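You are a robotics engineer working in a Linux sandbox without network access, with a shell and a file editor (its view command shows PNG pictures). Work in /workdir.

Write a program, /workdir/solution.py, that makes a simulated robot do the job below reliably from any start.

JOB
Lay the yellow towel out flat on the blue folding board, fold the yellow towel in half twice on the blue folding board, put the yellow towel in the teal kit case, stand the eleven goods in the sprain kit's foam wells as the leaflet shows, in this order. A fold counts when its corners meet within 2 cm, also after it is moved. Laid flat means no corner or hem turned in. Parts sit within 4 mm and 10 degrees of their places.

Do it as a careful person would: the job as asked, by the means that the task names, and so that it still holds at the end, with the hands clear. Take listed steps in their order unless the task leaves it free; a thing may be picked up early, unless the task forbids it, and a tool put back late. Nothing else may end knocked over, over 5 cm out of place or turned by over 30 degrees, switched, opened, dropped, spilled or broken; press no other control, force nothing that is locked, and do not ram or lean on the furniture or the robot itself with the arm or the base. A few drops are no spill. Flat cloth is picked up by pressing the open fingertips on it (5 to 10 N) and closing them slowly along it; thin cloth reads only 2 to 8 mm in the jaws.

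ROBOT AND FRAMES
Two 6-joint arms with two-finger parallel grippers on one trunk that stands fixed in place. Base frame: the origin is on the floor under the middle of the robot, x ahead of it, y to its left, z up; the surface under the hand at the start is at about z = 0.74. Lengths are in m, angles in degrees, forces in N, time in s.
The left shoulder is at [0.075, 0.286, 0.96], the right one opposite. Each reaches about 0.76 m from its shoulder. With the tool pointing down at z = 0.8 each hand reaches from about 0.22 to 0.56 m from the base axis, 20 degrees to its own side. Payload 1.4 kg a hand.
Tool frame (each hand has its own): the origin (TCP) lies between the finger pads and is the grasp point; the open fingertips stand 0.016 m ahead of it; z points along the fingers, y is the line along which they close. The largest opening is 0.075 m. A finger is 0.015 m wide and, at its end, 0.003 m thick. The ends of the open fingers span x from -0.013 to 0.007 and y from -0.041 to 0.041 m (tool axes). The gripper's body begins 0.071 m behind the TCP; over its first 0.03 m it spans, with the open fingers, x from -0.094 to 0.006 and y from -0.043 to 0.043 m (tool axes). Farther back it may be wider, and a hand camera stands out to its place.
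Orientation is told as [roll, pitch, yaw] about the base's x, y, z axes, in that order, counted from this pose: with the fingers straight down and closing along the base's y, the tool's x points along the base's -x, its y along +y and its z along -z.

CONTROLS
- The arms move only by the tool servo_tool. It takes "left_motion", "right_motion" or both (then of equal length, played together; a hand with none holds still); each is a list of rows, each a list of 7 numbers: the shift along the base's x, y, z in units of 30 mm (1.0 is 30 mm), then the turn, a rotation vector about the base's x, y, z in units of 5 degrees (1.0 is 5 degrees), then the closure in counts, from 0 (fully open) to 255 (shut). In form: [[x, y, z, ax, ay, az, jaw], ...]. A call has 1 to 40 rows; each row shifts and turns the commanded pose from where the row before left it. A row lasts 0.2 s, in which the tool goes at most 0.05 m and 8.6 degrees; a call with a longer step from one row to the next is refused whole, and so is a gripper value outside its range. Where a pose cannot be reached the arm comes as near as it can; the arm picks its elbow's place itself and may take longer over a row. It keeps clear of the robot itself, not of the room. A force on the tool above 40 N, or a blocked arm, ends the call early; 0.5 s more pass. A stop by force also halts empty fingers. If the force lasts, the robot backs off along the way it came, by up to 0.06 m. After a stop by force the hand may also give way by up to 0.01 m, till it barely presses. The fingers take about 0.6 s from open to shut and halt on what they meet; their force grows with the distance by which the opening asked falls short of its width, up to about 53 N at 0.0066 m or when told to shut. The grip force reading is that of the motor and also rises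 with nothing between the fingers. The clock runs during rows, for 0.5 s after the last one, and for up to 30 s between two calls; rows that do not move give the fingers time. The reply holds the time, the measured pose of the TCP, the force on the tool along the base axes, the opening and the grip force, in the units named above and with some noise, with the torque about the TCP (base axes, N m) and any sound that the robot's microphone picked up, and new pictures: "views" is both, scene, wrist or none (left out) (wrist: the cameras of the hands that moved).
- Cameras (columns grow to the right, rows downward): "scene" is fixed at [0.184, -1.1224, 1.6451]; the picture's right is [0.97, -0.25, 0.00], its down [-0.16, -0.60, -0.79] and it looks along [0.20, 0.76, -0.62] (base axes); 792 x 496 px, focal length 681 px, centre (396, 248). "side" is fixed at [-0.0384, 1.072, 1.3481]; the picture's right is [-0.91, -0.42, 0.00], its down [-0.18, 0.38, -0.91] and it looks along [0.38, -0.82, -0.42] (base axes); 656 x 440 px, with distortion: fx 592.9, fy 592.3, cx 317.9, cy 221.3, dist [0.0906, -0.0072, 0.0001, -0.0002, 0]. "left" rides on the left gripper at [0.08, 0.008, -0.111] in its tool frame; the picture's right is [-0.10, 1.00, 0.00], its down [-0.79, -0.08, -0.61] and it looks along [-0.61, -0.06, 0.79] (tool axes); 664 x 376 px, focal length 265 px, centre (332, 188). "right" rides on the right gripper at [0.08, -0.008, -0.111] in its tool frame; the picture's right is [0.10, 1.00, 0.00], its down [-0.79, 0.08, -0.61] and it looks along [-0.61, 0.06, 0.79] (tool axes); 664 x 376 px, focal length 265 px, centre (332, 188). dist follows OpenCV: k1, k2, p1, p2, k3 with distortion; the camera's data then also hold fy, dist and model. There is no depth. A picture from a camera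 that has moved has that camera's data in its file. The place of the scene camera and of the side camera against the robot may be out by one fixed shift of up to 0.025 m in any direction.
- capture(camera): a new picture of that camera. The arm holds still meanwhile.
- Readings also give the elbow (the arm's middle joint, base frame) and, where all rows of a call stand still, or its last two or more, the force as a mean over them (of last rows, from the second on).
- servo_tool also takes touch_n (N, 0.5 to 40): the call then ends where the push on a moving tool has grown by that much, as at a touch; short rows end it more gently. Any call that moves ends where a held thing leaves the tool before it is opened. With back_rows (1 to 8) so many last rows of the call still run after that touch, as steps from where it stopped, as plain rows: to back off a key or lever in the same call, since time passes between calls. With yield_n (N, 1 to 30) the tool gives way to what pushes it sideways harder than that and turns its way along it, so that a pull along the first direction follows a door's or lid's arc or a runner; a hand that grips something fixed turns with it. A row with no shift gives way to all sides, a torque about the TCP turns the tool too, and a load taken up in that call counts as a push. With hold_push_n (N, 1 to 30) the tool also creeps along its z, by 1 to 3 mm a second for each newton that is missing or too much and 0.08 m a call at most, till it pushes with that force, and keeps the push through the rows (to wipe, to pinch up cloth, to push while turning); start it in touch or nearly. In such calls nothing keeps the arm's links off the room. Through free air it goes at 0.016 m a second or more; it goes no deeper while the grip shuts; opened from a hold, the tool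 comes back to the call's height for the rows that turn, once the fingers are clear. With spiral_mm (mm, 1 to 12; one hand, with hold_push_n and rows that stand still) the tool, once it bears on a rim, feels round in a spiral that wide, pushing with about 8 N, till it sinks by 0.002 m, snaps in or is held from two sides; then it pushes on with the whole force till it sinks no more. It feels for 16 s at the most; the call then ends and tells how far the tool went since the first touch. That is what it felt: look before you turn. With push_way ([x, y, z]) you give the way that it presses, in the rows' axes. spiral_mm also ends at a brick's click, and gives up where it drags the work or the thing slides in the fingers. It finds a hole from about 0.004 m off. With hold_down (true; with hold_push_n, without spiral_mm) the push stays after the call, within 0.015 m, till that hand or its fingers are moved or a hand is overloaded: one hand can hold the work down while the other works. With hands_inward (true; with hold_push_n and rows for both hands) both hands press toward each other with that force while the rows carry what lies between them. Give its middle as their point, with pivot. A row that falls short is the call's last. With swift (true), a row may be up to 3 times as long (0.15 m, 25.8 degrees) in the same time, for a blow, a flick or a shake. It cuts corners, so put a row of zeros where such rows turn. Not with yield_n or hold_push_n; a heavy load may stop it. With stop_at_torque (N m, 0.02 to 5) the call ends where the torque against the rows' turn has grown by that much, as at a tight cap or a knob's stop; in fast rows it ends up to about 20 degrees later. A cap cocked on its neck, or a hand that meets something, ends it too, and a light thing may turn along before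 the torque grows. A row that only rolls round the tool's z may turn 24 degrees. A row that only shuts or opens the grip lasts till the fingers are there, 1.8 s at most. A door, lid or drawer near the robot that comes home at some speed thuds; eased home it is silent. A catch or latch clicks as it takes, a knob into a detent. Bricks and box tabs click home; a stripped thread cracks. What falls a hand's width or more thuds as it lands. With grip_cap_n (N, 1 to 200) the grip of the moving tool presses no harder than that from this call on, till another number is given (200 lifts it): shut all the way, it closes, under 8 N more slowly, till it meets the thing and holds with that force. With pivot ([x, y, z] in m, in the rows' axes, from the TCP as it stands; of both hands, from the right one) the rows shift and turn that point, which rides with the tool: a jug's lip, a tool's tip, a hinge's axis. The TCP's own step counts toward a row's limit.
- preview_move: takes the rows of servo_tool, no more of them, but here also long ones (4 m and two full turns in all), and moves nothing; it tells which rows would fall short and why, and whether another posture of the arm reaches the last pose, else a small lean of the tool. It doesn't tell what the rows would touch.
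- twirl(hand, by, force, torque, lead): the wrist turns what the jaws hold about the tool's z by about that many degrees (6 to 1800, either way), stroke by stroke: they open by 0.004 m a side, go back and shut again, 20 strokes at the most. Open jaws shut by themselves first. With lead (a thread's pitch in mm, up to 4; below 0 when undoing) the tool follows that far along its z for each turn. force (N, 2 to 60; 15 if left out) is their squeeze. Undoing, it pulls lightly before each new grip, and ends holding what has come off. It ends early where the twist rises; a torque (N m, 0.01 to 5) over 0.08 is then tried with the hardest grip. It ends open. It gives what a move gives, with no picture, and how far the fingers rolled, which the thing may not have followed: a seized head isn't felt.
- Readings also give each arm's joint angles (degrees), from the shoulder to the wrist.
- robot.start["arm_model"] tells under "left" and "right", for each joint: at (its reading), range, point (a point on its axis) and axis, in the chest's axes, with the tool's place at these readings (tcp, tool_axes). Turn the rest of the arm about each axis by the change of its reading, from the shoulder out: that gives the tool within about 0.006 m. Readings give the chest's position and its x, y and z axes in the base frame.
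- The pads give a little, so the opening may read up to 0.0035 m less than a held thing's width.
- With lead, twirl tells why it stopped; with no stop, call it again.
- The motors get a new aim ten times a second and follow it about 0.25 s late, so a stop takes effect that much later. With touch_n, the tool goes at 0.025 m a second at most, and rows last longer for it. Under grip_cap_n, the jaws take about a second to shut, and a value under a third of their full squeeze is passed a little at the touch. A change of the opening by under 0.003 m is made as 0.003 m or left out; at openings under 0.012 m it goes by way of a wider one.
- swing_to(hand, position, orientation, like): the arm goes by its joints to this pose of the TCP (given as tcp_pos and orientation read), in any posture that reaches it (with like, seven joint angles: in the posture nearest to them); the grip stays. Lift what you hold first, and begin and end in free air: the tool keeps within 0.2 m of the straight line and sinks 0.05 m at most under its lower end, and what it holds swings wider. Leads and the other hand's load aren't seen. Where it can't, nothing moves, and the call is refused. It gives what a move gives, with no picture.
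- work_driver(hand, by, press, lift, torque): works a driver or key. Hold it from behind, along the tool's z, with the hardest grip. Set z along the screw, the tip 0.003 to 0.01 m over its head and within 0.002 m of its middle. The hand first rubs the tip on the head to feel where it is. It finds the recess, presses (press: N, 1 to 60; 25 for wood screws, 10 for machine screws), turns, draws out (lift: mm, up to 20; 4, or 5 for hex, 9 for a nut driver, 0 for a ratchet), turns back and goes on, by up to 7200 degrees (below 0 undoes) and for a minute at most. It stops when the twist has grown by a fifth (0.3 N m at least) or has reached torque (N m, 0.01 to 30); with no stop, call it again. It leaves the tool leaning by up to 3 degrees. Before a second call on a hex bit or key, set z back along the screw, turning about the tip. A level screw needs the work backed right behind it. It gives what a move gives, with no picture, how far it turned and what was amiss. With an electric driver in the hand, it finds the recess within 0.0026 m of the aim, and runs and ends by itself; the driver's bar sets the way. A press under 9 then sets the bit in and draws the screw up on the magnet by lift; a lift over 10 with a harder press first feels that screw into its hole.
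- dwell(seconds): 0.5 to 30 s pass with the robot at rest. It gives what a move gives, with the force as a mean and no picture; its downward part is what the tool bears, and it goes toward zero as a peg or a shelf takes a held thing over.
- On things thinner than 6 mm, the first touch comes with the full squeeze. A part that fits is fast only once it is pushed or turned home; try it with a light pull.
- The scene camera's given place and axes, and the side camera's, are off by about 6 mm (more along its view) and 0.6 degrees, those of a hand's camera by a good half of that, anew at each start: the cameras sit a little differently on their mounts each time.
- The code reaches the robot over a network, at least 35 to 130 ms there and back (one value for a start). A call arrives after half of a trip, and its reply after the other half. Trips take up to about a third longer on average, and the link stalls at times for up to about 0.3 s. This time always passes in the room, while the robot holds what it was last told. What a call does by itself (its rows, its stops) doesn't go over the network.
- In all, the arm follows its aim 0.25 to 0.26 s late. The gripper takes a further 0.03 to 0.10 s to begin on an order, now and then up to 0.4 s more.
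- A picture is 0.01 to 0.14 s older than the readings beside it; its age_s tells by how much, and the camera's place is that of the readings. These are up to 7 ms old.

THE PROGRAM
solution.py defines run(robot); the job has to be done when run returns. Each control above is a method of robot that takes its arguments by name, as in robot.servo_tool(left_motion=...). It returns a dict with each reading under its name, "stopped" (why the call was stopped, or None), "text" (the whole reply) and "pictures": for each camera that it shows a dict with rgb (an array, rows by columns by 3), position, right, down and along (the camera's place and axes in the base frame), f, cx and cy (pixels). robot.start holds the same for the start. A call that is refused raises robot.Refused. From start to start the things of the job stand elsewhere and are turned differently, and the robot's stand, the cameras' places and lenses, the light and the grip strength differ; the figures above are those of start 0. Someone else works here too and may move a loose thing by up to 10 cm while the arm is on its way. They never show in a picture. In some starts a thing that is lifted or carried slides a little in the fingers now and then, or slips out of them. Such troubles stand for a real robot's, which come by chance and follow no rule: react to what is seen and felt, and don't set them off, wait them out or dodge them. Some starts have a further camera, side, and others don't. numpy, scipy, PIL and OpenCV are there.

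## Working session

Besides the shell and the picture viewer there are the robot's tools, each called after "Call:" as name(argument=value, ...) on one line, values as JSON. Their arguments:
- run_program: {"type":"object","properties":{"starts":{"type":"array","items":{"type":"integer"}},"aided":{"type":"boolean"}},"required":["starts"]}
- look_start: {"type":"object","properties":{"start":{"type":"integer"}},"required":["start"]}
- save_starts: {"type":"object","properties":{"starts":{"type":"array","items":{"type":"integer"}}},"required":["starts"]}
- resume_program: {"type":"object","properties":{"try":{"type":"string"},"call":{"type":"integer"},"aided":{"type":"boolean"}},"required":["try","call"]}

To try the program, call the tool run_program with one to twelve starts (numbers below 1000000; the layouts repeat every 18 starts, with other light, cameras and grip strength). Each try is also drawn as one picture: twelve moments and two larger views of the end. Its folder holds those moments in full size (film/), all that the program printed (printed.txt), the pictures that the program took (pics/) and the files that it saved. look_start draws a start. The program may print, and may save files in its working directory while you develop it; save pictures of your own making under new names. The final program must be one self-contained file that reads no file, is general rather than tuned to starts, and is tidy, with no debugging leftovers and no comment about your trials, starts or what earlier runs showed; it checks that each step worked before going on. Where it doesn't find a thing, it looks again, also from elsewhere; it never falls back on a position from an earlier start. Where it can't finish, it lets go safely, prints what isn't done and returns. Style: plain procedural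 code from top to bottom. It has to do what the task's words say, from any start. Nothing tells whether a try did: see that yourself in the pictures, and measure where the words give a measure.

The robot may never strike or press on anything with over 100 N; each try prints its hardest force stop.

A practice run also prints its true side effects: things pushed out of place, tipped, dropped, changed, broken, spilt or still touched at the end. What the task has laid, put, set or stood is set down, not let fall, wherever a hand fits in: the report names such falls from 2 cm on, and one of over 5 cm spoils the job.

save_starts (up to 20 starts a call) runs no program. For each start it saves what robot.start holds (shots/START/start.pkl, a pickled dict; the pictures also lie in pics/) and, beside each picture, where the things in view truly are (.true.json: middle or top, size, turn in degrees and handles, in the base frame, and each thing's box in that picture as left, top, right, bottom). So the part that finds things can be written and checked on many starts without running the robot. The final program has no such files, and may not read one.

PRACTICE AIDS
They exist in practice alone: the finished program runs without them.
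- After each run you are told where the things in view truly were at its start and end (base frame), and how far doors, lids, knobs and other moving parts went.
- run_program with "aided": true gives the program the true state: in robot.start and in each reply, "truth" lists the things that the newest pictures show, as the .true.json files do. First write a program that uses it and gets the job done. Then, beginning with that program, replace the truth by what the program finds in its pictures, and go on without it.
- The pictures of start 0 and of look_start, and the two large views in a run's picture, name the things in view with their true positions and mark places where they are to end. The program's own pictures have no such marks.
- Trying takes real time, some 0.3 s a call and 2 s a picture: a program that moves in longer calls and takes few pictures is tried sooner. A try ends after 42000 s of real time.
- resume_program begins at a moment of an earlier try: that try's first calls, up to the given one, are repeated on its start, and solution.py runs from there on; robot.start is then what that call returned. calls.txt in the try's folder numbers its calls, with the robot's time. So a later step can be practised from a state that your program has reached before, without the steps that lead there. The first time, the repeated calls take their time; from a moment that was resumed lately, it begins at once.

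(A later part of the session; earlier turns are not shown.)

```bash
cd /workdir && cat src/c_move.py src/h_run.py
```

```text
# ------------------------------------------------------------------------------------------------ motion
# The joints stick, so each one is aimed ahead of its goal by its friction. A small filter for each joint
# keeps track of that friction and of where the motors are aimed.

def jaw_count(width):
    return float(np.clip(255 * (1 - width / OPEN), 0, 255))


def rows_for(hand, path, widths, push):
    """Rows that lead the motors along a path of joint angles, and how far each joint last turns one way."""
    q, friction, rows, run = S.q[hand], S.friction[hand], [], np.zeros(6)
    give = push @ jacobian(hand, q) / STIFFNESS
    play = np.clip((inverse(hand, S.aim[hand]) - q) / friction, -1, 1)
    beyond = inverse(hand, S.aim[hand]) - q - play * friction
    for goal, width in zip(path, widths):
        play = np.clip(play + (goal - q) / (0.06 * DEG), -1, 1)
        run = np.where(run * (goal - q) >= 0, run, 0) + goal - q
        beyond = np.where(goal == q, beyond, give)
        q, last, S.aim[hand] = goal, S.aim[hand], forward(hand, goal + friction * play + beyond)
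        turn = vector_of(S.aim[hand][1] @ last[1].T)
        rows.append([*(S.aim[hand][0] - last[0]) / 0.03, *turn / (5 * DEG), jaw_count(width)])
    return np.array(rows), run


def learn_friction(hand, run, travel):
    aim, ways = inverse(hand, S.aim[hand]), np.sign(run)
    for j in np.flatnonzero(np.abs(run) > 0.3 * DEG):
        change = min(travel[j] / (15 * DEG), 1) + 0.05
        doubt = S.doubt[hand][j] + np.diag([1, 0.2]) * change * (0.2 * JOINT_FRICTION[j]) ** 2
        slope = np.array([1, ways[j]])
        gain = doubt @ slope / (slope @ doubt @ slope + (0.04 * DEG + 0.07 * JOINT_FRICTION[j]) ** 2)
        surprise = aim[j] - S.q[hand][j] - ways[j] * S.friction[hand][j]
        change = np.clip(gain[1] * surprise, -0.15 * JOINT_FRICTION[j], 0.15 * JOINT_FRICTION[j])
        S.friction[hand][j] = np.clip(S.friction[hand][j] + change, 0.5 * JOINT_FRICTION[j], 1.5 * JOINT_FRICTION[j])
        S.doubt[hand][j] = doubt - np.outer(gain, slope @ doubt)
        aim[j] -= gain[0] * surprise
    S.aim[hand] = forward(hand, aim)


def split_rows(rows):
    """The same motion, with every row that is too long for one step cut into parts."""
    sizes = np.max([np.maximum(norm(r[:, :3]) / 1.6, norm(r[:, 3:6]) / 1.65) for r in rows.values()], 0)
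    parts = np.maximum(np.ceil(sizes), 1).astype(int)
    return {hand: np.repeat(r / np.c_[np.tile(parts[:, None], 6), np.ones(len(r))], parts, 0)
            for hand, r in rows.items()}


def send(rows, **options):
    """Play rows for one hand or both; tells whether they ran to their end."""
    rows = split_rows(rows)
    for first in range(0, len(next(iter(rows.values()))), 40):
        motions = {hand + "_motion": r[first:first + 40].tolist() for hand, r in rows.items()}
        take_readings(S.robot.servo_tool(**motions, **options))
        if S.reply["stopped"] or "out of reach" in S.reply["text"]:
            return False
    return True


def follow(paths, widths=None, free=True, pushes=None, **options):
    """Move one hand or both along paths of joint angles, with the openings and pushes that go with them."""
    rows, runs, before = {}, {}, S.q
    for hand, path in paths.items():
        width = np.broadcast_to((widths or {}).get(hand, S.jaw[hand]), len(path))
        rows[hand], runs[hand] = rows_for(hand, path, width, pushes[hand] if pushes else np.zeros(3))
        S.jaw[hand] = width[-1]
    done = send(rows, **options)
    for hand, run in runs.items():
        S.play[hand] = np.where(np.abs(run) > 0.3 * DEG, np.sign(run), S.play[hand])
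        if not done:
            S.aim[hand] = forward(hand, S.q[hand] + (0 if S.reply["stopped"] else S.friction[hand] * S.play[hand]))
        if not done or "hold_push_n" in options:
            S.doubt[hand][:, 0, 0] += (2 * DEG) ** 2
        elif free and not pushes:
            learn_friction(hand, run, np.abs(S.q[hand] - before[hand]))
    return done


def pursue(paths, widths=None, **options):
    """Follow paths to their ends, going on where an arm only lags, and swerving where it comes too near the robot."""
    paths = {hand: np.array(path) for hand, path in paths.items()}
    widths = {hand: np.broadcast_to((widths or {}).get(hand, S.jaw[hand]), len(path)) for hand, path in paths.items()}
    for _ in range(5):
        if follow(paths, widths, **options):
            return True
        stop = S.reply["stopped"]
        if stop and "blocked" not in stop and "left the tool" not in stop:
            break
        if any(S.jaw[hand] == 0 and opening(hand) < 0.001 for hand in paths):
            break
        reached = sum(norm(path - S.q[hand]) for hand, path in paths.items()).argmin() + (not stop)
        if not stop and all(norm(forward(hand, path[-1])[0] - forward(hand, S.q[hand])[0]) < 0.02
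                            for hand, path in paths.items()):
            return True
        for hand, path in paths.items():
            paths[hand], widths[hand] = path[min(reached, len(path) - 1):], widths[hand][min(reached, len(path) - 1):]
            if "robot's body" in S.reply["text"]:
                fading = np.maximum(1 - np.arange(len(paths[hand])) / 8, 0)[:, None]
                paths[hand] = paths[hand] + fading * (np.linalg.pinv(jacobian(hand, S.q[hand])) @ [0.012, 0, 0])
    return False


def shares_of(length, stride, ease):
    """How far along a way each row ends; the last rows get shorter when easing out."""
    last = [step for step in (0.002, 0.006, 0.015) if ease and step < stride]
    while sum(last) >= length and last:
        last.pop()
    count = int(np.ceil((length - sum(last)) / stride + 1e-9))
    return np.cumsum([(length - sum(last)) / count + 1e-9] * count + last[::-1]) / (length + 1e-9 * count)


def way_between(hand, a, b):
    """The length of a move, in which turns of the tool and of the joints count as well."""
    turns = np.abs(joints_for(hand, b) - joints_for(hand, a)) * [0.3, 0.4, 0.35, 0.3, 0.3, 0.3]
    return max(norm(b[0] - a[0]), 0.3 * norm(vector_of(b[1] @ a[1].T)), turns.max())


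def paths_through(plans, stride):
    """Joint paths for one hand or both in straight lines through their poses, `stride` at most in each row."""
    now = {hand: tool_pose(hand) for hand in plans}
    paths = {hand: [] for hand in plans}
    legs = list(zip(*plans.values()))
    for poses, leg_stride in zip(legs, np.broadcast_to(stride, len(legs))):
        length = max(way_between(hand, now[hand], pose) for hand, pose in zip(plans, poses))
        for hand, pose in zip(plans, poses):
            shares = shares_of(length, leg_stride, poses is legs[-1])
            paths[hand] += [joints_for(hand, blend(now[hand], pose, share)) for share in shares]
            now[hand] = pose
    return paths


def glide(plans, stride=0.03, widths=None, **options):
    return follow(paths_through(plans, stride), widths, **options)


def settle(poses, within):
    """Aim again for as long as the hands stand too far beside their poses."""
    for _ in range(3):
        off = {hand: [pose] for hand, pose in poses.items() if norm((pose[0] - tool_pose(hand)[0])[:2]) > within}
        if not off or not glide(off, 0.01):
            break


def swing(poses, widths=None):
    """Move one hand or both through free air, each joint evenly."""
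    length = max(way_between(hand, tool_pose(hand), pose) for hand, pose in poses.items())
    shares = shares_of(length, 0.04, True)[:, None]
    return follow({hand: S.q[hand] + (joints_for(hand, pose) - S.q[hand]) * shares
                   for hand, pose in poses.items()}, widths)


def work_jaws(widths, **options):
    """Change the openings row by row while the hands stay where they are."""
    return follow({hand: [S.q[hand]] * len(widths[hand]) for hand in widths}, widths, **options)


def bear_down(hands, force):
    """Aim the motors so that the hands press straight down on what they touch, without sliding."""
    rows = {}
    for hand in hands:
        give = -force * jacobian(hand, S.q[hand])[2] / STIFFNESS + S.friction[hand] * np.eye(6)[1]
        last, S.aim[hand] = S.aim[hand], forward(hand, S.q[hand] + give)
        step = np.r_[(S.aim[hand][0] - last[0]) / 0.03, vector_of(S.aim[hand][1] @ last[1].T) / (5 * DEG)]
        rows[hand] = np.tile(np.r_[step / 3, jaw_count(S.jaw[hand])], (3, 1))
    send(rows)


def give_under(hand, push):
    """How far beyond what it touches a hand has to be aimed to push on that with a force."""
    slopes = jacobian(hand, S.q[hand])
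    return slopes @ (push @ slopes / STIFFNESS)


def shifted(pose, shift):
    return pose[0] + shift, pose[1]


def look(camera):
    picture = S.robot.capture(camera=camera)["pictures"][camera]
    if camera in HANDS:
        tcp, axes = read_pose(S.reply, camera)
        place, turn = S.mount[camera]
        S.mount[camera] = place + np.clip(axes.T @ (picture["position"] - tcp) - place, -7e-4, 7e-4) / 5, turn
    view = make_view(camera, picture)
    locate(view)
    if camera in HANDS:
        S.slack[camera] = view.slack[:6]
    return view


# ---------------------------------------------------------------------------------------- choosing poses

def strain_of(hand, q):
    """A cost for postures near the joints' ends or with a stretched elbow."""
    room = room_of(hand, q)
    return np.where(room > 1.5 * DEG, np.maximum(1 - room / (14 * DEG), 0) ** 2, np.inf)


def leaning(heading, toward, tilt, roll=0.0):
    """Tool axes that close across `heading`, rolled about it, with the fingers leaning toward another heading."""
    return rot_z(toward) @ rot_y(-tilt) @ rot_z(heading - toward) @ rot_x(roll) @ POINTING_DOWN


def hand_corners(hand, width):
    """Points that bound a hand and its camera, in the tool's axes, without the fingertips."""
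    finger = np.vstack([(FINGER[:8] + FINGER[4:12]) / 2, FINGER[4:]]) + [0, width / 2, 0]
    camera = S.mount[hand][0] + stack(*combinations(*[(-0.012, 0.012)] * 3))
    return np.vstack([finger, finger * [1, -1, 1], PALM, camera])


def furniture_gap(points):
    """The free distance from points down to the board or the case's rim, and ahead to the leaflet."""
    local = to_frame(S.x[CASE], points)
    over_case = (outside_box(local, CASE_HALF) < 0.008) & (outside_box(local - BAY_MIDDLE, BAY_HALF) > -0.006)
    ahead = S.x[BOARD][0] + BOARD_HALF[0] + 0.02 + 0.35 * (points[..., 2] - TABLE_Z) - points[..., 0]
    return np.minimum(points[..., 2] - np.where(over_case, RIM_Z, BOARD_Z), ahead).min(-1)


def easiest(hand, tip, axes, cost, width, other=None):
    """The easiest of these tool axes for having the fingertips at a point; gives the pose and its cost."""
    places = np.broadcast_to(tip - axes @ FINGERTIPS, axes.shape[:-1])
    q = joints_for(hand, (places, axes))
    cost = cost + 2 * strain_of(hand, q)
    best = np.argsort(cost)[:600]
    corners = placed(hand_corners(hand, width), (places[best], axes[best]))
    if other is not None:
        gap = arm_gap(hand, q[best], other)
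        cost[best] += np.where(gap > -0.04, np.minimum(gap / 0.03, 0) ** 2, np.inf)
    cost[best[(furniture_gap(corners) < 0.003) | (body_gap(hand, q[best]) < 0)]] = np.inf
    best = best[cost[best].argmin()]
    return (places[best], axes[best]), cost[best]


def pose_for_tip(hand, tip, heading, roll=0.0, tilt=10 * DEG):
    """The easiest pose with the fingertips at a point, closing about across a heading, and its cost."""
    turns, leans, tilts = combinations(np.arange(-90, 91, 10) * DEG, np.array([-25, 0, 25]) * DEG,
                                       np.arange(-45, 88, 3) * DEG)
    axes = leaning(heading + turns, bearing(hand, tip) + leans, tilts, roll)
    return easiest(hand, tip, axes, turns ** 2 + 0.3 * leans ** 2 + 0.7 * (tilts - tilt) ** 2, 0.03)


def tip_of(hand):
    tcp, axes = tool_pose(hand)
    return tcp + axes @ FINGERTIPS


def heading_now(hand):
    return heading_of(tool_pose(hand)[1][:, 1]) - np.pi / 2


def roll_now(hand):
    return np.arcsin(tool_pose(hand)[1][2, 1])


def sight_error(camera, points):
    """About how far off points on the table come out when seen from a camera's place."""
    sight = camera - points
    steep = np.maximum(sight[..., 2] / norm(sight), 0.05)
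    return np.hypot(0.0045 * norm(sight), 0.004 * np.sqrt(1 - steep ** 2)) / steep


def viewpoint(hand, points, lowest, tried, face=UP):
    """A pose from which a hand's camera sees many of the points closely and steeply, and a face not just edge-on."""
    middle = (points.min(0) + points.max(0)) / 2
    turns, tilts, distances, columns, rows = combinations(
        np.arange(-90, 91, 22.5) * DEG, np.arange(-24, 66, 8) * DEG, np.geomspace(0.17, 0.6, 9),
        [-0.6, 0, 0.6], [-0.45, -0.2])
    axes = attitude(bearing(hand, middle) + turns, tilts)
    place, turn = camera_mount(hand, S.x)
    cameras = middle - turned(axes @ turn, unit(stack(columns, rows, 1))) * distances[:, None]
    places = cameras - axes @ place
    q = joints_for(hand, (places, axes))
    fit = np.isfinite(strain_of(hand, q)) & (np.minimum(places[:, 2], cameras[:, 2] - 0.02) > lowest)
    fit &= (body_gap(hand, q) > 0.02) & (arm_gap(hand, q, S.q[OTHER[hand]]) > 0)
    fit &= np.all([norm(places - place) > 0.04 for place in tried], 0) & (np.abs(unit(cameras - middle) @ face) > 0.36)
    fit[fit] = furniture_gap(placed(hand_corners(hand, OPEN), (places[fit], axes[fit]))) > 0.025
    if not fit.any():
        raise Stuck("there is no place to look from")
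    axes, places, cameras, q = axes[fit], places[fit], cameras[fit, None], q[fit]
    local = (points - cameras) @ axes @ turn
    uv = S.lens[hand][1] + S.lens[hand][0] * local[..., :2] / np.maximum(local[..., 2:], 1e-3)
    hidden = grow(hand_outline(hand, OPEN), 6).astype(np.float32)
    seen = in_sight(SimpleNamespace(centre=S.lens[hand][1], hidden=hidden), uv) & (uv[..., 1] > 10)
    seen &= ~behind_beam(cameras, points)
    errors = np.where(seen, np.minimum(sight_error(cameras, points), 0.009), 0.012).mean(1)
    best = (errors / 0.002 + strain_of(hand, q) + 0.15 * np.abs(q - S.q[hand]).max(1)).argmin()
    return places[best], axes[best]


def arm_balls(hand, q):
    """The centres of balls that roughly cover an arm: its forearm, its wrist, its hand and its camera."""
    elbow, joint, centre, tcp, axes = arm_points(hand, q)
    links = [elbow + (joint - elbow) * share for share in (0, 0.25, 0.5, 0.75, 1)] + [centre]
    parts = [(-0.044, 0, -0.115), (-0.044, 0, -0.06), (-0.01, 0.04, -0.015), (-0.01, -0.04, -0.015), S.mount[hand][0]]
    return np.stack(links + [tcp + axes @ part for part in parts], -2)


def arm_gap(hand, q, other_q):
    """How much closer an arm in these postures may come to the other arm with room to spare."""
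    radii = np.array([0.12, 0.12, 0.11, 0.1, 0.1, 0.1, 0.085, 0.085, 0.055, 0.055, 0.045])
    apart = norm(arm_balls(hand, q)[..., None, :] - arm_balls(OTHER[hand], other_q))
    return (apart - radii - radii[:, None]).min((-1, -2))


def body_gap(hand, q):
    """How much closer a hand in these postures may come to the robot's beam, post and shoulder."""
    centres, radii = arm_balls(hand, q)[..., 5:, :], np.array([0.06, 0.055, 0.068, 0.03, 0.03, 0.042])
    shoulder = centres - S.base[hand]
    shoulder[..., 2] = np.maximum(shoulder[..., 2] - 0.05, 0)
    gaps = [outside_box(centres - BEAM_MIDDLE, BEAM_HALF), norm(centres[..., :2]) - 0.05, norm(shoulder) - 0.056]
    return (np.min(gaps, 0) - radii).min(-1)


def rest_pose(hand):
    heading = 40 * DEG * SIDE[hand]
    return at_height(S.base[hand][:2] + 0.27 * direction(heading), 1.02), attitude(heading, 10 * DEG)


def travel(hand, pose, width=None):
    """Go to a pose through free air, first rising if the hand is low; tells whether it got there."""
    if tool_pose(hand)[0][2] < BOARD_Z + 0.08:
        glide({hand: [shifted(tool_pose(hand), (BOARD_Z + 0.11 - tool_pose(hand)[0][2]) * UP)]})
    return swing({hand: pose}, None if width is None else {hand: width})


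def park(hand):
    """Take a hand out of the way, moving the other one first if that hinders it."""
    if norm(tool_pose(hand)[0] - rest_pose(hand)[0]) > 0.03 and not travel(hand, rest_pose(hand), OPEN):
        for each in (OTHER[hand], hand):
            travel(each, rest_pose(each), OPEN)


def look_at(hand, points, lowest, tried):
    """A picture of some points from a place that has not been tried yet."""
    pose = viewpoint(hand, points, lowest, tried)
    tried.append(pose[0])
    travel(hand, pose, 0 if S.held else OPEN)
    return look(hand)


def patch(middle, half):
    return level_grid(middle, half, np.min(half) / 3).reshape(-1, 2)


def find_case(hand):
    """Make sure of the case's place with a hand's camera."""
    tried = []
    for _ in range(4):
        view = look_at(hand, at_height(from_frame(S.x[CASE], patch((0, 0), CASE_HALF + 0.02)), RIM_Z), 0.93, tried)
        if not view.case_seen:
            with suppress(Stuck):
                yaws = S.x[CASE][2] + np.arange(-60, 61, 5) * DEG
                S.x[CASE] = rough_place([view, look("scene")], CASE_HALF, FOAM_Z, "teal", yaws)
                S.cov[CASE, CASE] += np.diag([0.02, 0.02, 0.1]) ** 2
                locate(view)
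        if view.case_seen:
            return view
    raise Stuck("the case is not to be found")


# ----------------------------------------------------------------------------------------------- the job

def find_board_and_case():
    """Begin with the first pictures, or else with new ones for which the hands have moved aside."""
    try:
        begin_calibration(S.robot.start["pictures"])
    except Stuck:
        for hand in HANDS:
            travel(hand, rest_pose(hand), OPEN)
        take_readings(S.robot.dwell(seconds=1))
        begin_calibration({camera: S.robot.capture(camera=camera)["pictures"][camera] for camera in PART})


def clear_hands():
    """Set down whatever is still held, and take both hands out of the way."""
    if S.held:
        with suppress(Missed):
            set_down()
    else:
        give_up_grips()
    if S.goods:
        cross_over(rest_pose("right"), OPEN)
    for hand in HANDS:
        park(hand)


def run(robot):
    set_up(robot)
    undone = ["folding the towel and putting it in the case", "standing the goods in their wells"]
    try:
        find_board_and_case()
        for step in (pack_towel, stand_goods):
            step()
            undone.pop(0)
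    except (Stuck, robot.Refused) as trouble:
        print(f"Not done: {' and '.join(undone)} ({trouble}).")
    clear_hands()
```

```bash
cd /workdir && cat src/a_core.py && cat exp32.py && cat gooddev.py
```

```text
"""Flatten and fold the towel, put it in the sprain kit's case, and stand the goods in their wells.

Lengths are in metres and angles in radians. A pose is a pair (position, rotation matrix) in the base frame.
"""
from contextlib import suppress
from functools import cache
from types import SimpleNamespace

import cv2
import numpy as np
from scipy import ndimage
from scipy.spatial.transform import Rotation

DEG = np.pi / 180
UP = np.array([0.0, 0.0, 1.0])
HANDS = ("left", "right")
SIDE = {"left": 1, "right": -1}
OTHER = {"left": "right", "right": "left"}

# The arms and their hands.
SHOULDER_UP = 0.0409
SHOULDER = np.array([0.02, 0.0, 0.0])
UPPER_ARM = np.array([0.0, 0.0, 0.264])
FOREARM = np.array([0.245, 0.0, 0.06])
WRIST = np.array([0.074, 0.0, 0.0])
HAND = np.array([0.1663, 0.0, -0.044])
STRAIGHT = -np.arctan2(FOREARM[0], FOREARM[2])
TOOL_AXES = np.array([[0.0, 0.0, 1.0], [0.0, 1.0, 0.0], [-1.0, 0.0, 0.0]])
POINTING_DOWN = np.diag([-1.0, 1.0, -1.0])
FINGERTIPS = np.array([0.004, 0.0, 0.016])
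OPEN = 0.075
JOINT_FRICTION = np.array([0.3, 1.7, 1.05, 1.35, 1.05, 1.15]) * DEG
STIFFNESS = np.array([80, 80, 80, 20, 20, 20])
BEAM_MIDDLE, BEAM_HALF = np.array([0.04, 0.0, 0.82]), np.array([0.122, 0.435, 0.034])
HOME = np.array([0, 15, 0, 72, 0, 0]) * DEG

# The table, the board and the case. The case's x runs from the towel's bay to the foam.
TABLE_Z = 0.74
BOARD_HALF, BOARD_Z = np.array([0.1883, 0.2083]), 0.746
CASE_HALF, RIM_Z, FOAM_Z, FLOOR_Z = np.array([0.168, 0.110]), 0.763, 0.7575, 0.744
BAY_MIDDLE, BAY_HALF = np.array([-0.0625, 0.0]), np.array([0.102, 0.106])
WELL_PLAY = 0.001

# Half the width (and half the depth, for the box) and the height of each kind of goods.
GOODS = {
    "bandage": (0.021, 0.050),
    "jar": (0.0195, 0.041),
    "can": (0.0175, 0.090),
    "roll": (0.021, 0.025),
    "box": (0.011, 0.055),
    "vial": (0.008, 0.052),
}
BOX_HALF = np.array([0.020, 0.011])

# The leaflet's plan, in its order: which kind goes where in the case.
WELLS = [
    ("bandage", (0.135, 0.0795)), ("bandage", (0.135, 0.0265)),
    ("jar", (0.135, -0.0787)), ("can", (0.135, -0.0265)),
    ("roll", (0.076, 0.0795)), ("roll", (0.076, 0.0265)),
    ("box", (0.076, -0.0177)),
    ("vial", (0.0911, -0.0568)), ("vial", (0.0911, -0.0878)),
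    ("vial", (0.0611, -0.0568)), ("vial", (0.0611, -0.0878)),
]

S = SimpleNamespace()


class Stuck(Exception):
    """A step cannot be finished."""


class Missed(Exception):
    """A grip did not take, or did not hold."""


# ---------------------------------------------------------------------------------------------- geometry

def rotation(axis, angle):
    """Rotation matrices about the x, y or z axis."""
    i, j = (axis + 1) % 3, (axis + 2) % 3
    m = np.zeros(np.shape(angle) + (3, 3))
    m[..., axis, axis] = 1
    m[..., i, i] = m[..., j, j] = np.cos(angle)
    m[..., j, i] = np.sin(angle)
    m[..., i, j] = -m[..., j, i]
    return m


def rot_x(a):
    return rotation(0, a)


def rot_y(a):
    return rotation(1, a)


def rot_z(a):
    return rotation(2, a)


def turned(axes, v):
    return (axes @ np.asarray(v, float)[..., None])[..., 0]


def placed(points, pose):
    return pose[0][..., None, :] + points @ np.swapaxes(pose[1], -1, -2)


def stack(*parts):
    return np.stack(np.broadcast_arrays(*parts), -1)


def combinations(*options):
    return [grid.ravel() for grid in np.meshgrid(*options, indexing="ij")]


def turn_of(vector):
    return cv2.Rodrigues(np.asarray(vector, float))[0]


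def vector_of(turn):
    return Rotation.from_matrix(turn).as_rotvec()


def wrap(a, period=2 * np.pi):
    return (a + period / 2) % period - period / 2


def norm(v):
    return np.linalg.norm(v, axis=-1)


def unit(v):
    return v / (norm(v)[..., None] + 1e-12)


def heading_of(v):
    return np.arctan2(v[..., 1], v[..., 0])


def direction(a):
    return np.stack([np.cos(a), np.sin(a)], -1)


def at_height(xy, z):
    xy = np.asarray(xy, float)[..., :2]
    return np.concatenate([xy, np.broadcast_to(z, xy.shape[:-1])[..., None]], -1)


def from_frame(frame, xy):
    """Points given in a level frame (x, y, yaw), in the base frame."""
    return np.asarray(xy)[..., :2] @ rot_z(frame[2])[:2, :2].T + frame[:2]


def to_frame(frame, xy):
    return (np.asarray(xy)[..., :2] - frame[:2]) @ rot_z(frame[2])[:2, :2]


def outside_box(xy, half):
    """Signed distance from a centred rectangle or box."""
    d = np.abs(xy) - half
    return norm(np.maximum(d, 0)) + np.minimum(d.max(-1), 0)


def attitude(heading, tilt):
    """Tool axes that close on a level line across `heading`, the fingers leaning that way by `tilt`."""
    return rot_z(heading) @ rot_y(-tilt) @ POINTING_DOWN


def blend(a, b, share):
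    return a[0] + (b[0] - a[0]) * share, turn_of(vector_of(b[1] @ a[1].T) * share) @ a[1]


# -------------------------------------------------------------------------------------------- kinematics

def arm_points(hand, q):
    """The elbow, the two wrist joints and the TCP, with the tool's axes, for one set of joint angles or many."""
    swing, pitches = rot_z(q[..., 0]), np.cumsum(q[..., 1:4], -1)
    upper, fore, wrist = (swing @ rot_y(pitches[..., i]) for i in range(3))
    tool = wrist @ rot_z(q[..., 4]) @ rot_x(q[..., 5])
    elbow = S.base[hand] + swing @ SHOULDER + upper @ UPPER_ARM
    joint = elbow + fore @ FOREARM
    centre = joint + wrist @ WRIST
    return elbow, joint, centre, centre + tool @ HAND, tool @ TOOL_AXES


def forward(hand, q):
    return arm_points(hand, q)[3:]


def inverse(hand, pose):
    """The joint angles for one pose or many; the elbow comes out straight where it is too far."""
    tool = pose[1] @ TOOL_AXES.T
    centre = pose[0] - S.base[hand] - tool @ HAND
    swing = heading_of(centre)
    m = rot_z(-swing) @ tool
    pitch, yaw = np.arctan2(-m[..., 2, 0], m[..., 0, 0]), np.arcsin(np.clip(m[..., 1, 0], -1, 1))
    roll = np.arctan2(-m[..., 1, 2], m[..., 1, 1])
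    out = norm(centre[..., :2]) - SHOULDER[0] - WRIST[0] * np.cos(pitch)
    up = centre[..., 2] + WRIST[0] * np.sin(pitch)
    a, b = norm(UPPER_ARM), norm(FOREARM)
    bend = np.arccos(np.clip((out ** 2 + up ** 2 - a ** 2 - b ** 2) / (2 * a * b), -1, 1))
    shoulder = np.arctan2(out, up) - np.arctan2(b * np.sin(bend), a + b * np.cos(bend))
    elbow = bend + STRAIGHT
    return stack(swing, shoulder, elbow, pitch - shoulder - elbow, yaw, roll)


def jacobian(hand, q):
    places = forward(hand, q + np.vstack([np.zeros(6), 1e-6 * np.eye(6)]))[0]
    return (places[1:] - places[0]).T / 1e-6


def joints_for(hand, pose):
    """The motor angles that put the real tool at a pose."""
    part = S.x[PART[hand]]
    q = inverse(hand, (pose[0] - part[SHIFT], pose[1]))
    return q - joint_errors(part, q, S.play[hand]) - S.slack[hand]


def turns_for(hand, shift):
    """How the joints turn for each metre that the tool shifts along a vector."""
    tcp, axes = forward(hand, S.q[hand])
    return (inverse(hand, (tcp + 0.01 * shift, axes)) - S.q[hand]) / 0.01


def room_of(hand, q):
    """How far the joints stay from their ends and the elbow from being stretched."""
    low, high = S.limits[hand]
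    return np.minimum(np.minimum(q - low, high - q).min(-1), 0.36 * (q[..., 2] - STRAIGHT - 11 * DEG))


def tool_pose(hand):
    return real_pose(hand, S.x[PART[hand]], S.q[hand], S.play[hand], S.slack[hand])


def bearing(hand, xy):
    return heading_of(np.asarray(xy)[..., :2] - S.base[hand][:2])


def opening(hand):
    return S.reply[hand + "_gripper_width"]


def read_pose(reply, hand):
    turn = Rotation.from_euler("xyz", reply[hand + "_orientation"], degrees=True).as_matrix()
    return np.array(reply[hand + "_tcp_pos"]), turn @ POINTING_DOWN


def take_readings(reply):
    S.reply = reply
    S.q = {hand: inverse(hand, read_pose(reply, hand)) for hand in HANDS}


def set_up(robot):
    S.__dict__.clear()
    S.robot, S.base, S.limits, S.play, S.jaw, S.aim, S.friction, S.doubt = robot, {}, {}, {}, {}, {}, {}, {}
    for hand in HANDS:
        model = robot.start["arm_model"][hand]
        S.base[hand] = np.round(robot.start["chest position"], 3) + model["point"][0] + SHOULDER_UP * UP
        ends = (np.delete(model["range"], 2, 0).T - [0, 0, 90, 0, 90, 0]) * DEG
        S.limits[hand] = np.sort(ends * [-SIDE[hand], 1, 1, 1, SIDE[hand], -SIDE[hand]], 0)
        S.play[hand], S.jaw[hand], S.aim[hand] = np.zeros(6), OPEN, read_pose(robot.start, hand)
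        S.friction[hand] = JOINT_FRICTION.copy()
        S.doubt[hand] = np.eye(2) * (0.2 * JOINT_FRICTION[:, None, None]) ** 2
    take_readings(robot.start)
# goods only, layout 13: hover tests at the far box, with and without the vial beside the camera
EXP=SimpleNamespace(clear=(start_no()//18+1)%2,done=False,n=0)
DEVG.limit=50*60
@wrapper('pack_towel')
def _(old): pass
def far_vial(): return [t for t in S.robot.truth if t['name'].endswith('vial') and norm(np.array(t['centre'][:2])-[.63,-.32])<.05]
def peek(tag):
    v=make_view('scene',S.robot.capture(camera='scene')['pictures']['scene']);EXP.n+=1
    uv=project(v,np.array([.66,-.35,.80]));im=cv2.resize(cv2.getRectSubPix(v.rgb,(150,150),tuple(uv.tolist())),(450,450),interpolation=cv2.INTER_CUBIC).clip(0,255).astype(np.uint8)[...,::-1].copy()
    cv2.putText(im,'%d %s'%(start_no(),tag),(3,14),0,.5,(0,0,255));cv2.imwrite('p%02d.png'%EXP.n,im)
    W('vial',[(mm(t['centre']),t['tilt']) for t in far_vial()])
def hover_log(box,pose,tag):
    view=look_at_goods();s=fit_good(box,[view],np.diag([.007,.007,.006]),[.15*UP]);now=tool_pose('right')
    W('\n  ',tag,'#%d'%S.robot.n,'off',mm(now[0]-pose[0]),'tilt %.0f/%.0f'%(np.arccos(-now[1][2,2])/DEG,np.arccos(-pose[1][2,2])/DEG),'cam',mm(view.pose[0]),'box',mm(s.foot),'m%.2f'%s.match,'F',S.reply['right_force'],'play',S.play['right'].astype(int).tolist());peek(tag)
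@wrapper('plan_for')
def _(old,index):
    if index==6:
        box=[g for g in S.goods if g.kind=='box'][0]
        if box.shifted: raise Stuck('experiment over')
        near=[g for g in S.goods if g.kind=='vial' and norm(g.foot[:2]-[.64,-.323])<.04 and not g.shifted]
        if EXP.clear and near:
            p=plan_move(near[0]);DEVG.good=p.good;W('\nCLEAR c%.1f'%p.cost)
            if np.isfinite(p.cost): return p
        if not EXP.done:
            EXP.done=True
            for k in range(3):
                p=plan_move(box)
                if not np.isfinite(p.cost): W('\nINF',mm(box.foot));break
                pose=pose_at(box,p.take);pose=shifted(pose,(headroom(box)-(pose[0]+pose[1]@FINGERTIPS)[2])*UP+[0,(0,.004,-.004)[k],0])
                W('\nHOVER c%.1f'%p.cost);cross_over(pose,.052);hover_log(box,pose,'a%d'%k)
                if k!=1:
                    glide({'right':[shifted(pose,.03*UP)]},.01);hover_log(box,shifted(pose,.03*UP),'up%d'%k)
                    glide({'right':[pose]},.008);hover_log(box,pose,'dn%d'%k)
                look_from_above(at_height(patch(box.foot,.04),TABLE_Z+.03),[],.88);peek('back%d'%k)
    return old(index)
# dev wrappers for the goods
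DEVG=SimpleNamespace(n=0,case=None,limit=205*60)
def T_case(): return [t for t in (S.robot.truth or []) if t['name']=='teal kit case' and 'centre' in t]
def mine(p): return at_height(from_frame(np.r_[S.x[CASE][:2],S.x[BOARD][2]],np.array(p[:2])-DEVG.case),p[2])
def mm(v): return str((np.asarray(v)*1000).round().astype(int).tolist()).replace(', ',',')
def W(*a): print(*a,end=' ',file=F,flush=True)
def true_of(good,within=.03):
    if DEVG.case is None: return None
    c=middle_of(good);T=[t for t in S.robot.truth if t['name'].endswith(good.kind) and norm(mine(t['centre'])-c)<within]
    return min(T,key=lambda t:norm(mine(t['centre'])-c)) if T else None
def err(good,within=.03):
    t=true_of(good,within);return '?' if t is None else mm(middle_of(good)-mine(t['centre']))+'%d/%d'%(np.arccos(min(good.axes[2,2],1))/DEG,t['tilt'])
@wrapper('look_at_goods')
def _(old):
    view=old();DEVG.n+=1;f=sys._getframe(2);tag=f.f_code.co_name
    if T_case(): DEVG.case=np.array(T_case()[0]['centre'][:2])
    pickle.dump(dict(view=slim(view),tag=tag,T=S.robot.truth,x=S.x,goods=S.goods,target=S.held,tool=tool_pose('right'),width=opening('right'),filled=S.filled,case_seen=view.case_seen,call=S.robot.n),open('g%03d.pkl'%DEVG.n,'wb'));return view
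@wrapper('see_goods')
def _(old,view,fallen=()):
    before=list(S.goods);old(view,fallen);new=[g for g in S.goods if not any(g is b for b in before)];gone=[g for g in before if not any(g is b for b in S.goods)]
    if not S.handled: W('s%d+%d'%(DEVG.n,len(new)));new=[g for g in new if DEVG.case is not None and true_of(g,.008) is None]
    for g in new: W('NEW%d'%DEVG.n,g.kind,mm(g.foot[:2]),err(g),'m%.2f'%g.match)
    for g in gone: W('GONE%d'%DEVG.n,g.kind,mm(g.foot[:2]),err(g))
@wrapper('plan_for')
def _(old,index):
    if time.time()-S.robot.t0>DEVG.limit: raise Stuck('dev time')
    p=old(index);W('\n%d%s%s t%d c%.1f g%d #%d'%(index,p.good.kind[:3],'*' if p.index is None else '',np.arccos(-p.take[1][2,2])/DEG*np.sign(p.take[1][2,0]),p.cost,DEVG.n+1,S.robot.n));DEVG.good=p.good;return p
@wrapper('work_jaws')
def _(old,widths,**k):
    if 'grip_cap_n' in k: g=DEVG.good;W('see',err(g))
    r=old(widths,**k)
    if 'grip_cap_n' in k: W('w%.0f'%(opening('right')*1000))
    return r
@wrapper('look_in_hand')
def _(old):
    h=S.held.hold;v=old();W('|%d%d%s'%(v.located,v.case_seen,'' if S.held.hold is not h else 'NOFIT'),err(S.held));return v
@wrapper('has_entered')
def _(old,good,index):
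    r=old(good,index);W('in' if r else 'OUT'+mm(good.foot-well_place(index).foot));return r
@wrapper('check_seated')
def _(old,good,view):
    n=DEVG.n;old(good,view);last=len(S.filled)==11 and DEVG.__dict__.get('full');DEVG.full=len(S.filled)==11
    if not last or DEVG.n>n or good.well is None: W('=>',good.kind[:3] if last else '','ok' if good.well is not None else 'LOOSE','+%d'%(DEVG.n-n) if DEVG.n>n else '',err(good),'t%d r%d'%(S.reply['clock'],(time.time()-S.robot.t0)/60))
@wrapper('follow')
def _(old,*a,**k):
    r=old(*a,**k)
    if not r and 'hold_push_n' not in k: W('{#%d %s}'%(S.robot.n,(S.reply['stopped'] or '')[15:70] or re.findall(r'\(row \d+: ([^;]*); short by ([\d.]+)',S.reply['text'])[:1]))
    return r
def _init(self,*a): Exception.__init__(self,*a);W('MISSED(%s)'%a[0])
Missed.__init__=_init
def knock(kind):
    S.search,S.handled,S.missed,S.failed,S.looked_from=np.array([.4,-.3]),False,[],[],[];park('left');find_case('right');find_goods()
    p=min((plan_move(g) for g in S.goods if g.kind==kind),key=lambda p:p.cost);DEVG.good=g=p.good;take(p);spots,c=free_spots(g);rng=np.random.default_rng(start_no())
    turns=(rot_z(HEADINGS[::2])[:,None]@rot_y(np.array([72*DEG]))[0]@rot_z(HEADINGS[::4])).reshape(-1,3,3)
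    feet=spots[:,None]+.035*UP-(turns@(half_size(kind)*UP))
    cost=c[:,None]+hold_costs(g,SimpleNamespace(foot=feet,axes=turns),g.hold,.006)+rng.random(feet.shape[:2])+10*((turns@g.hold[1])[:,2,1])**2
    i,j=np.unravel_index(cost.argmin(),cost.shape);W('knock',cost.min())
    cross_over(pose_at(SimpleNamespace(foot=feet[i,j],axes=turns[j]),g.hold),0);work_jaws({'right':[.07]*4});S.held=None;S.goods=[]
    glide({'right':[shifted(tool_pose('right'),.06*UP)]});cross_over(rest_pose('right'),OPEN)
    old=globals()['find_goods']
    def f(): S.handled=True;globals()['find_goods']=old;old()
    globals()['find_goods']=f
```

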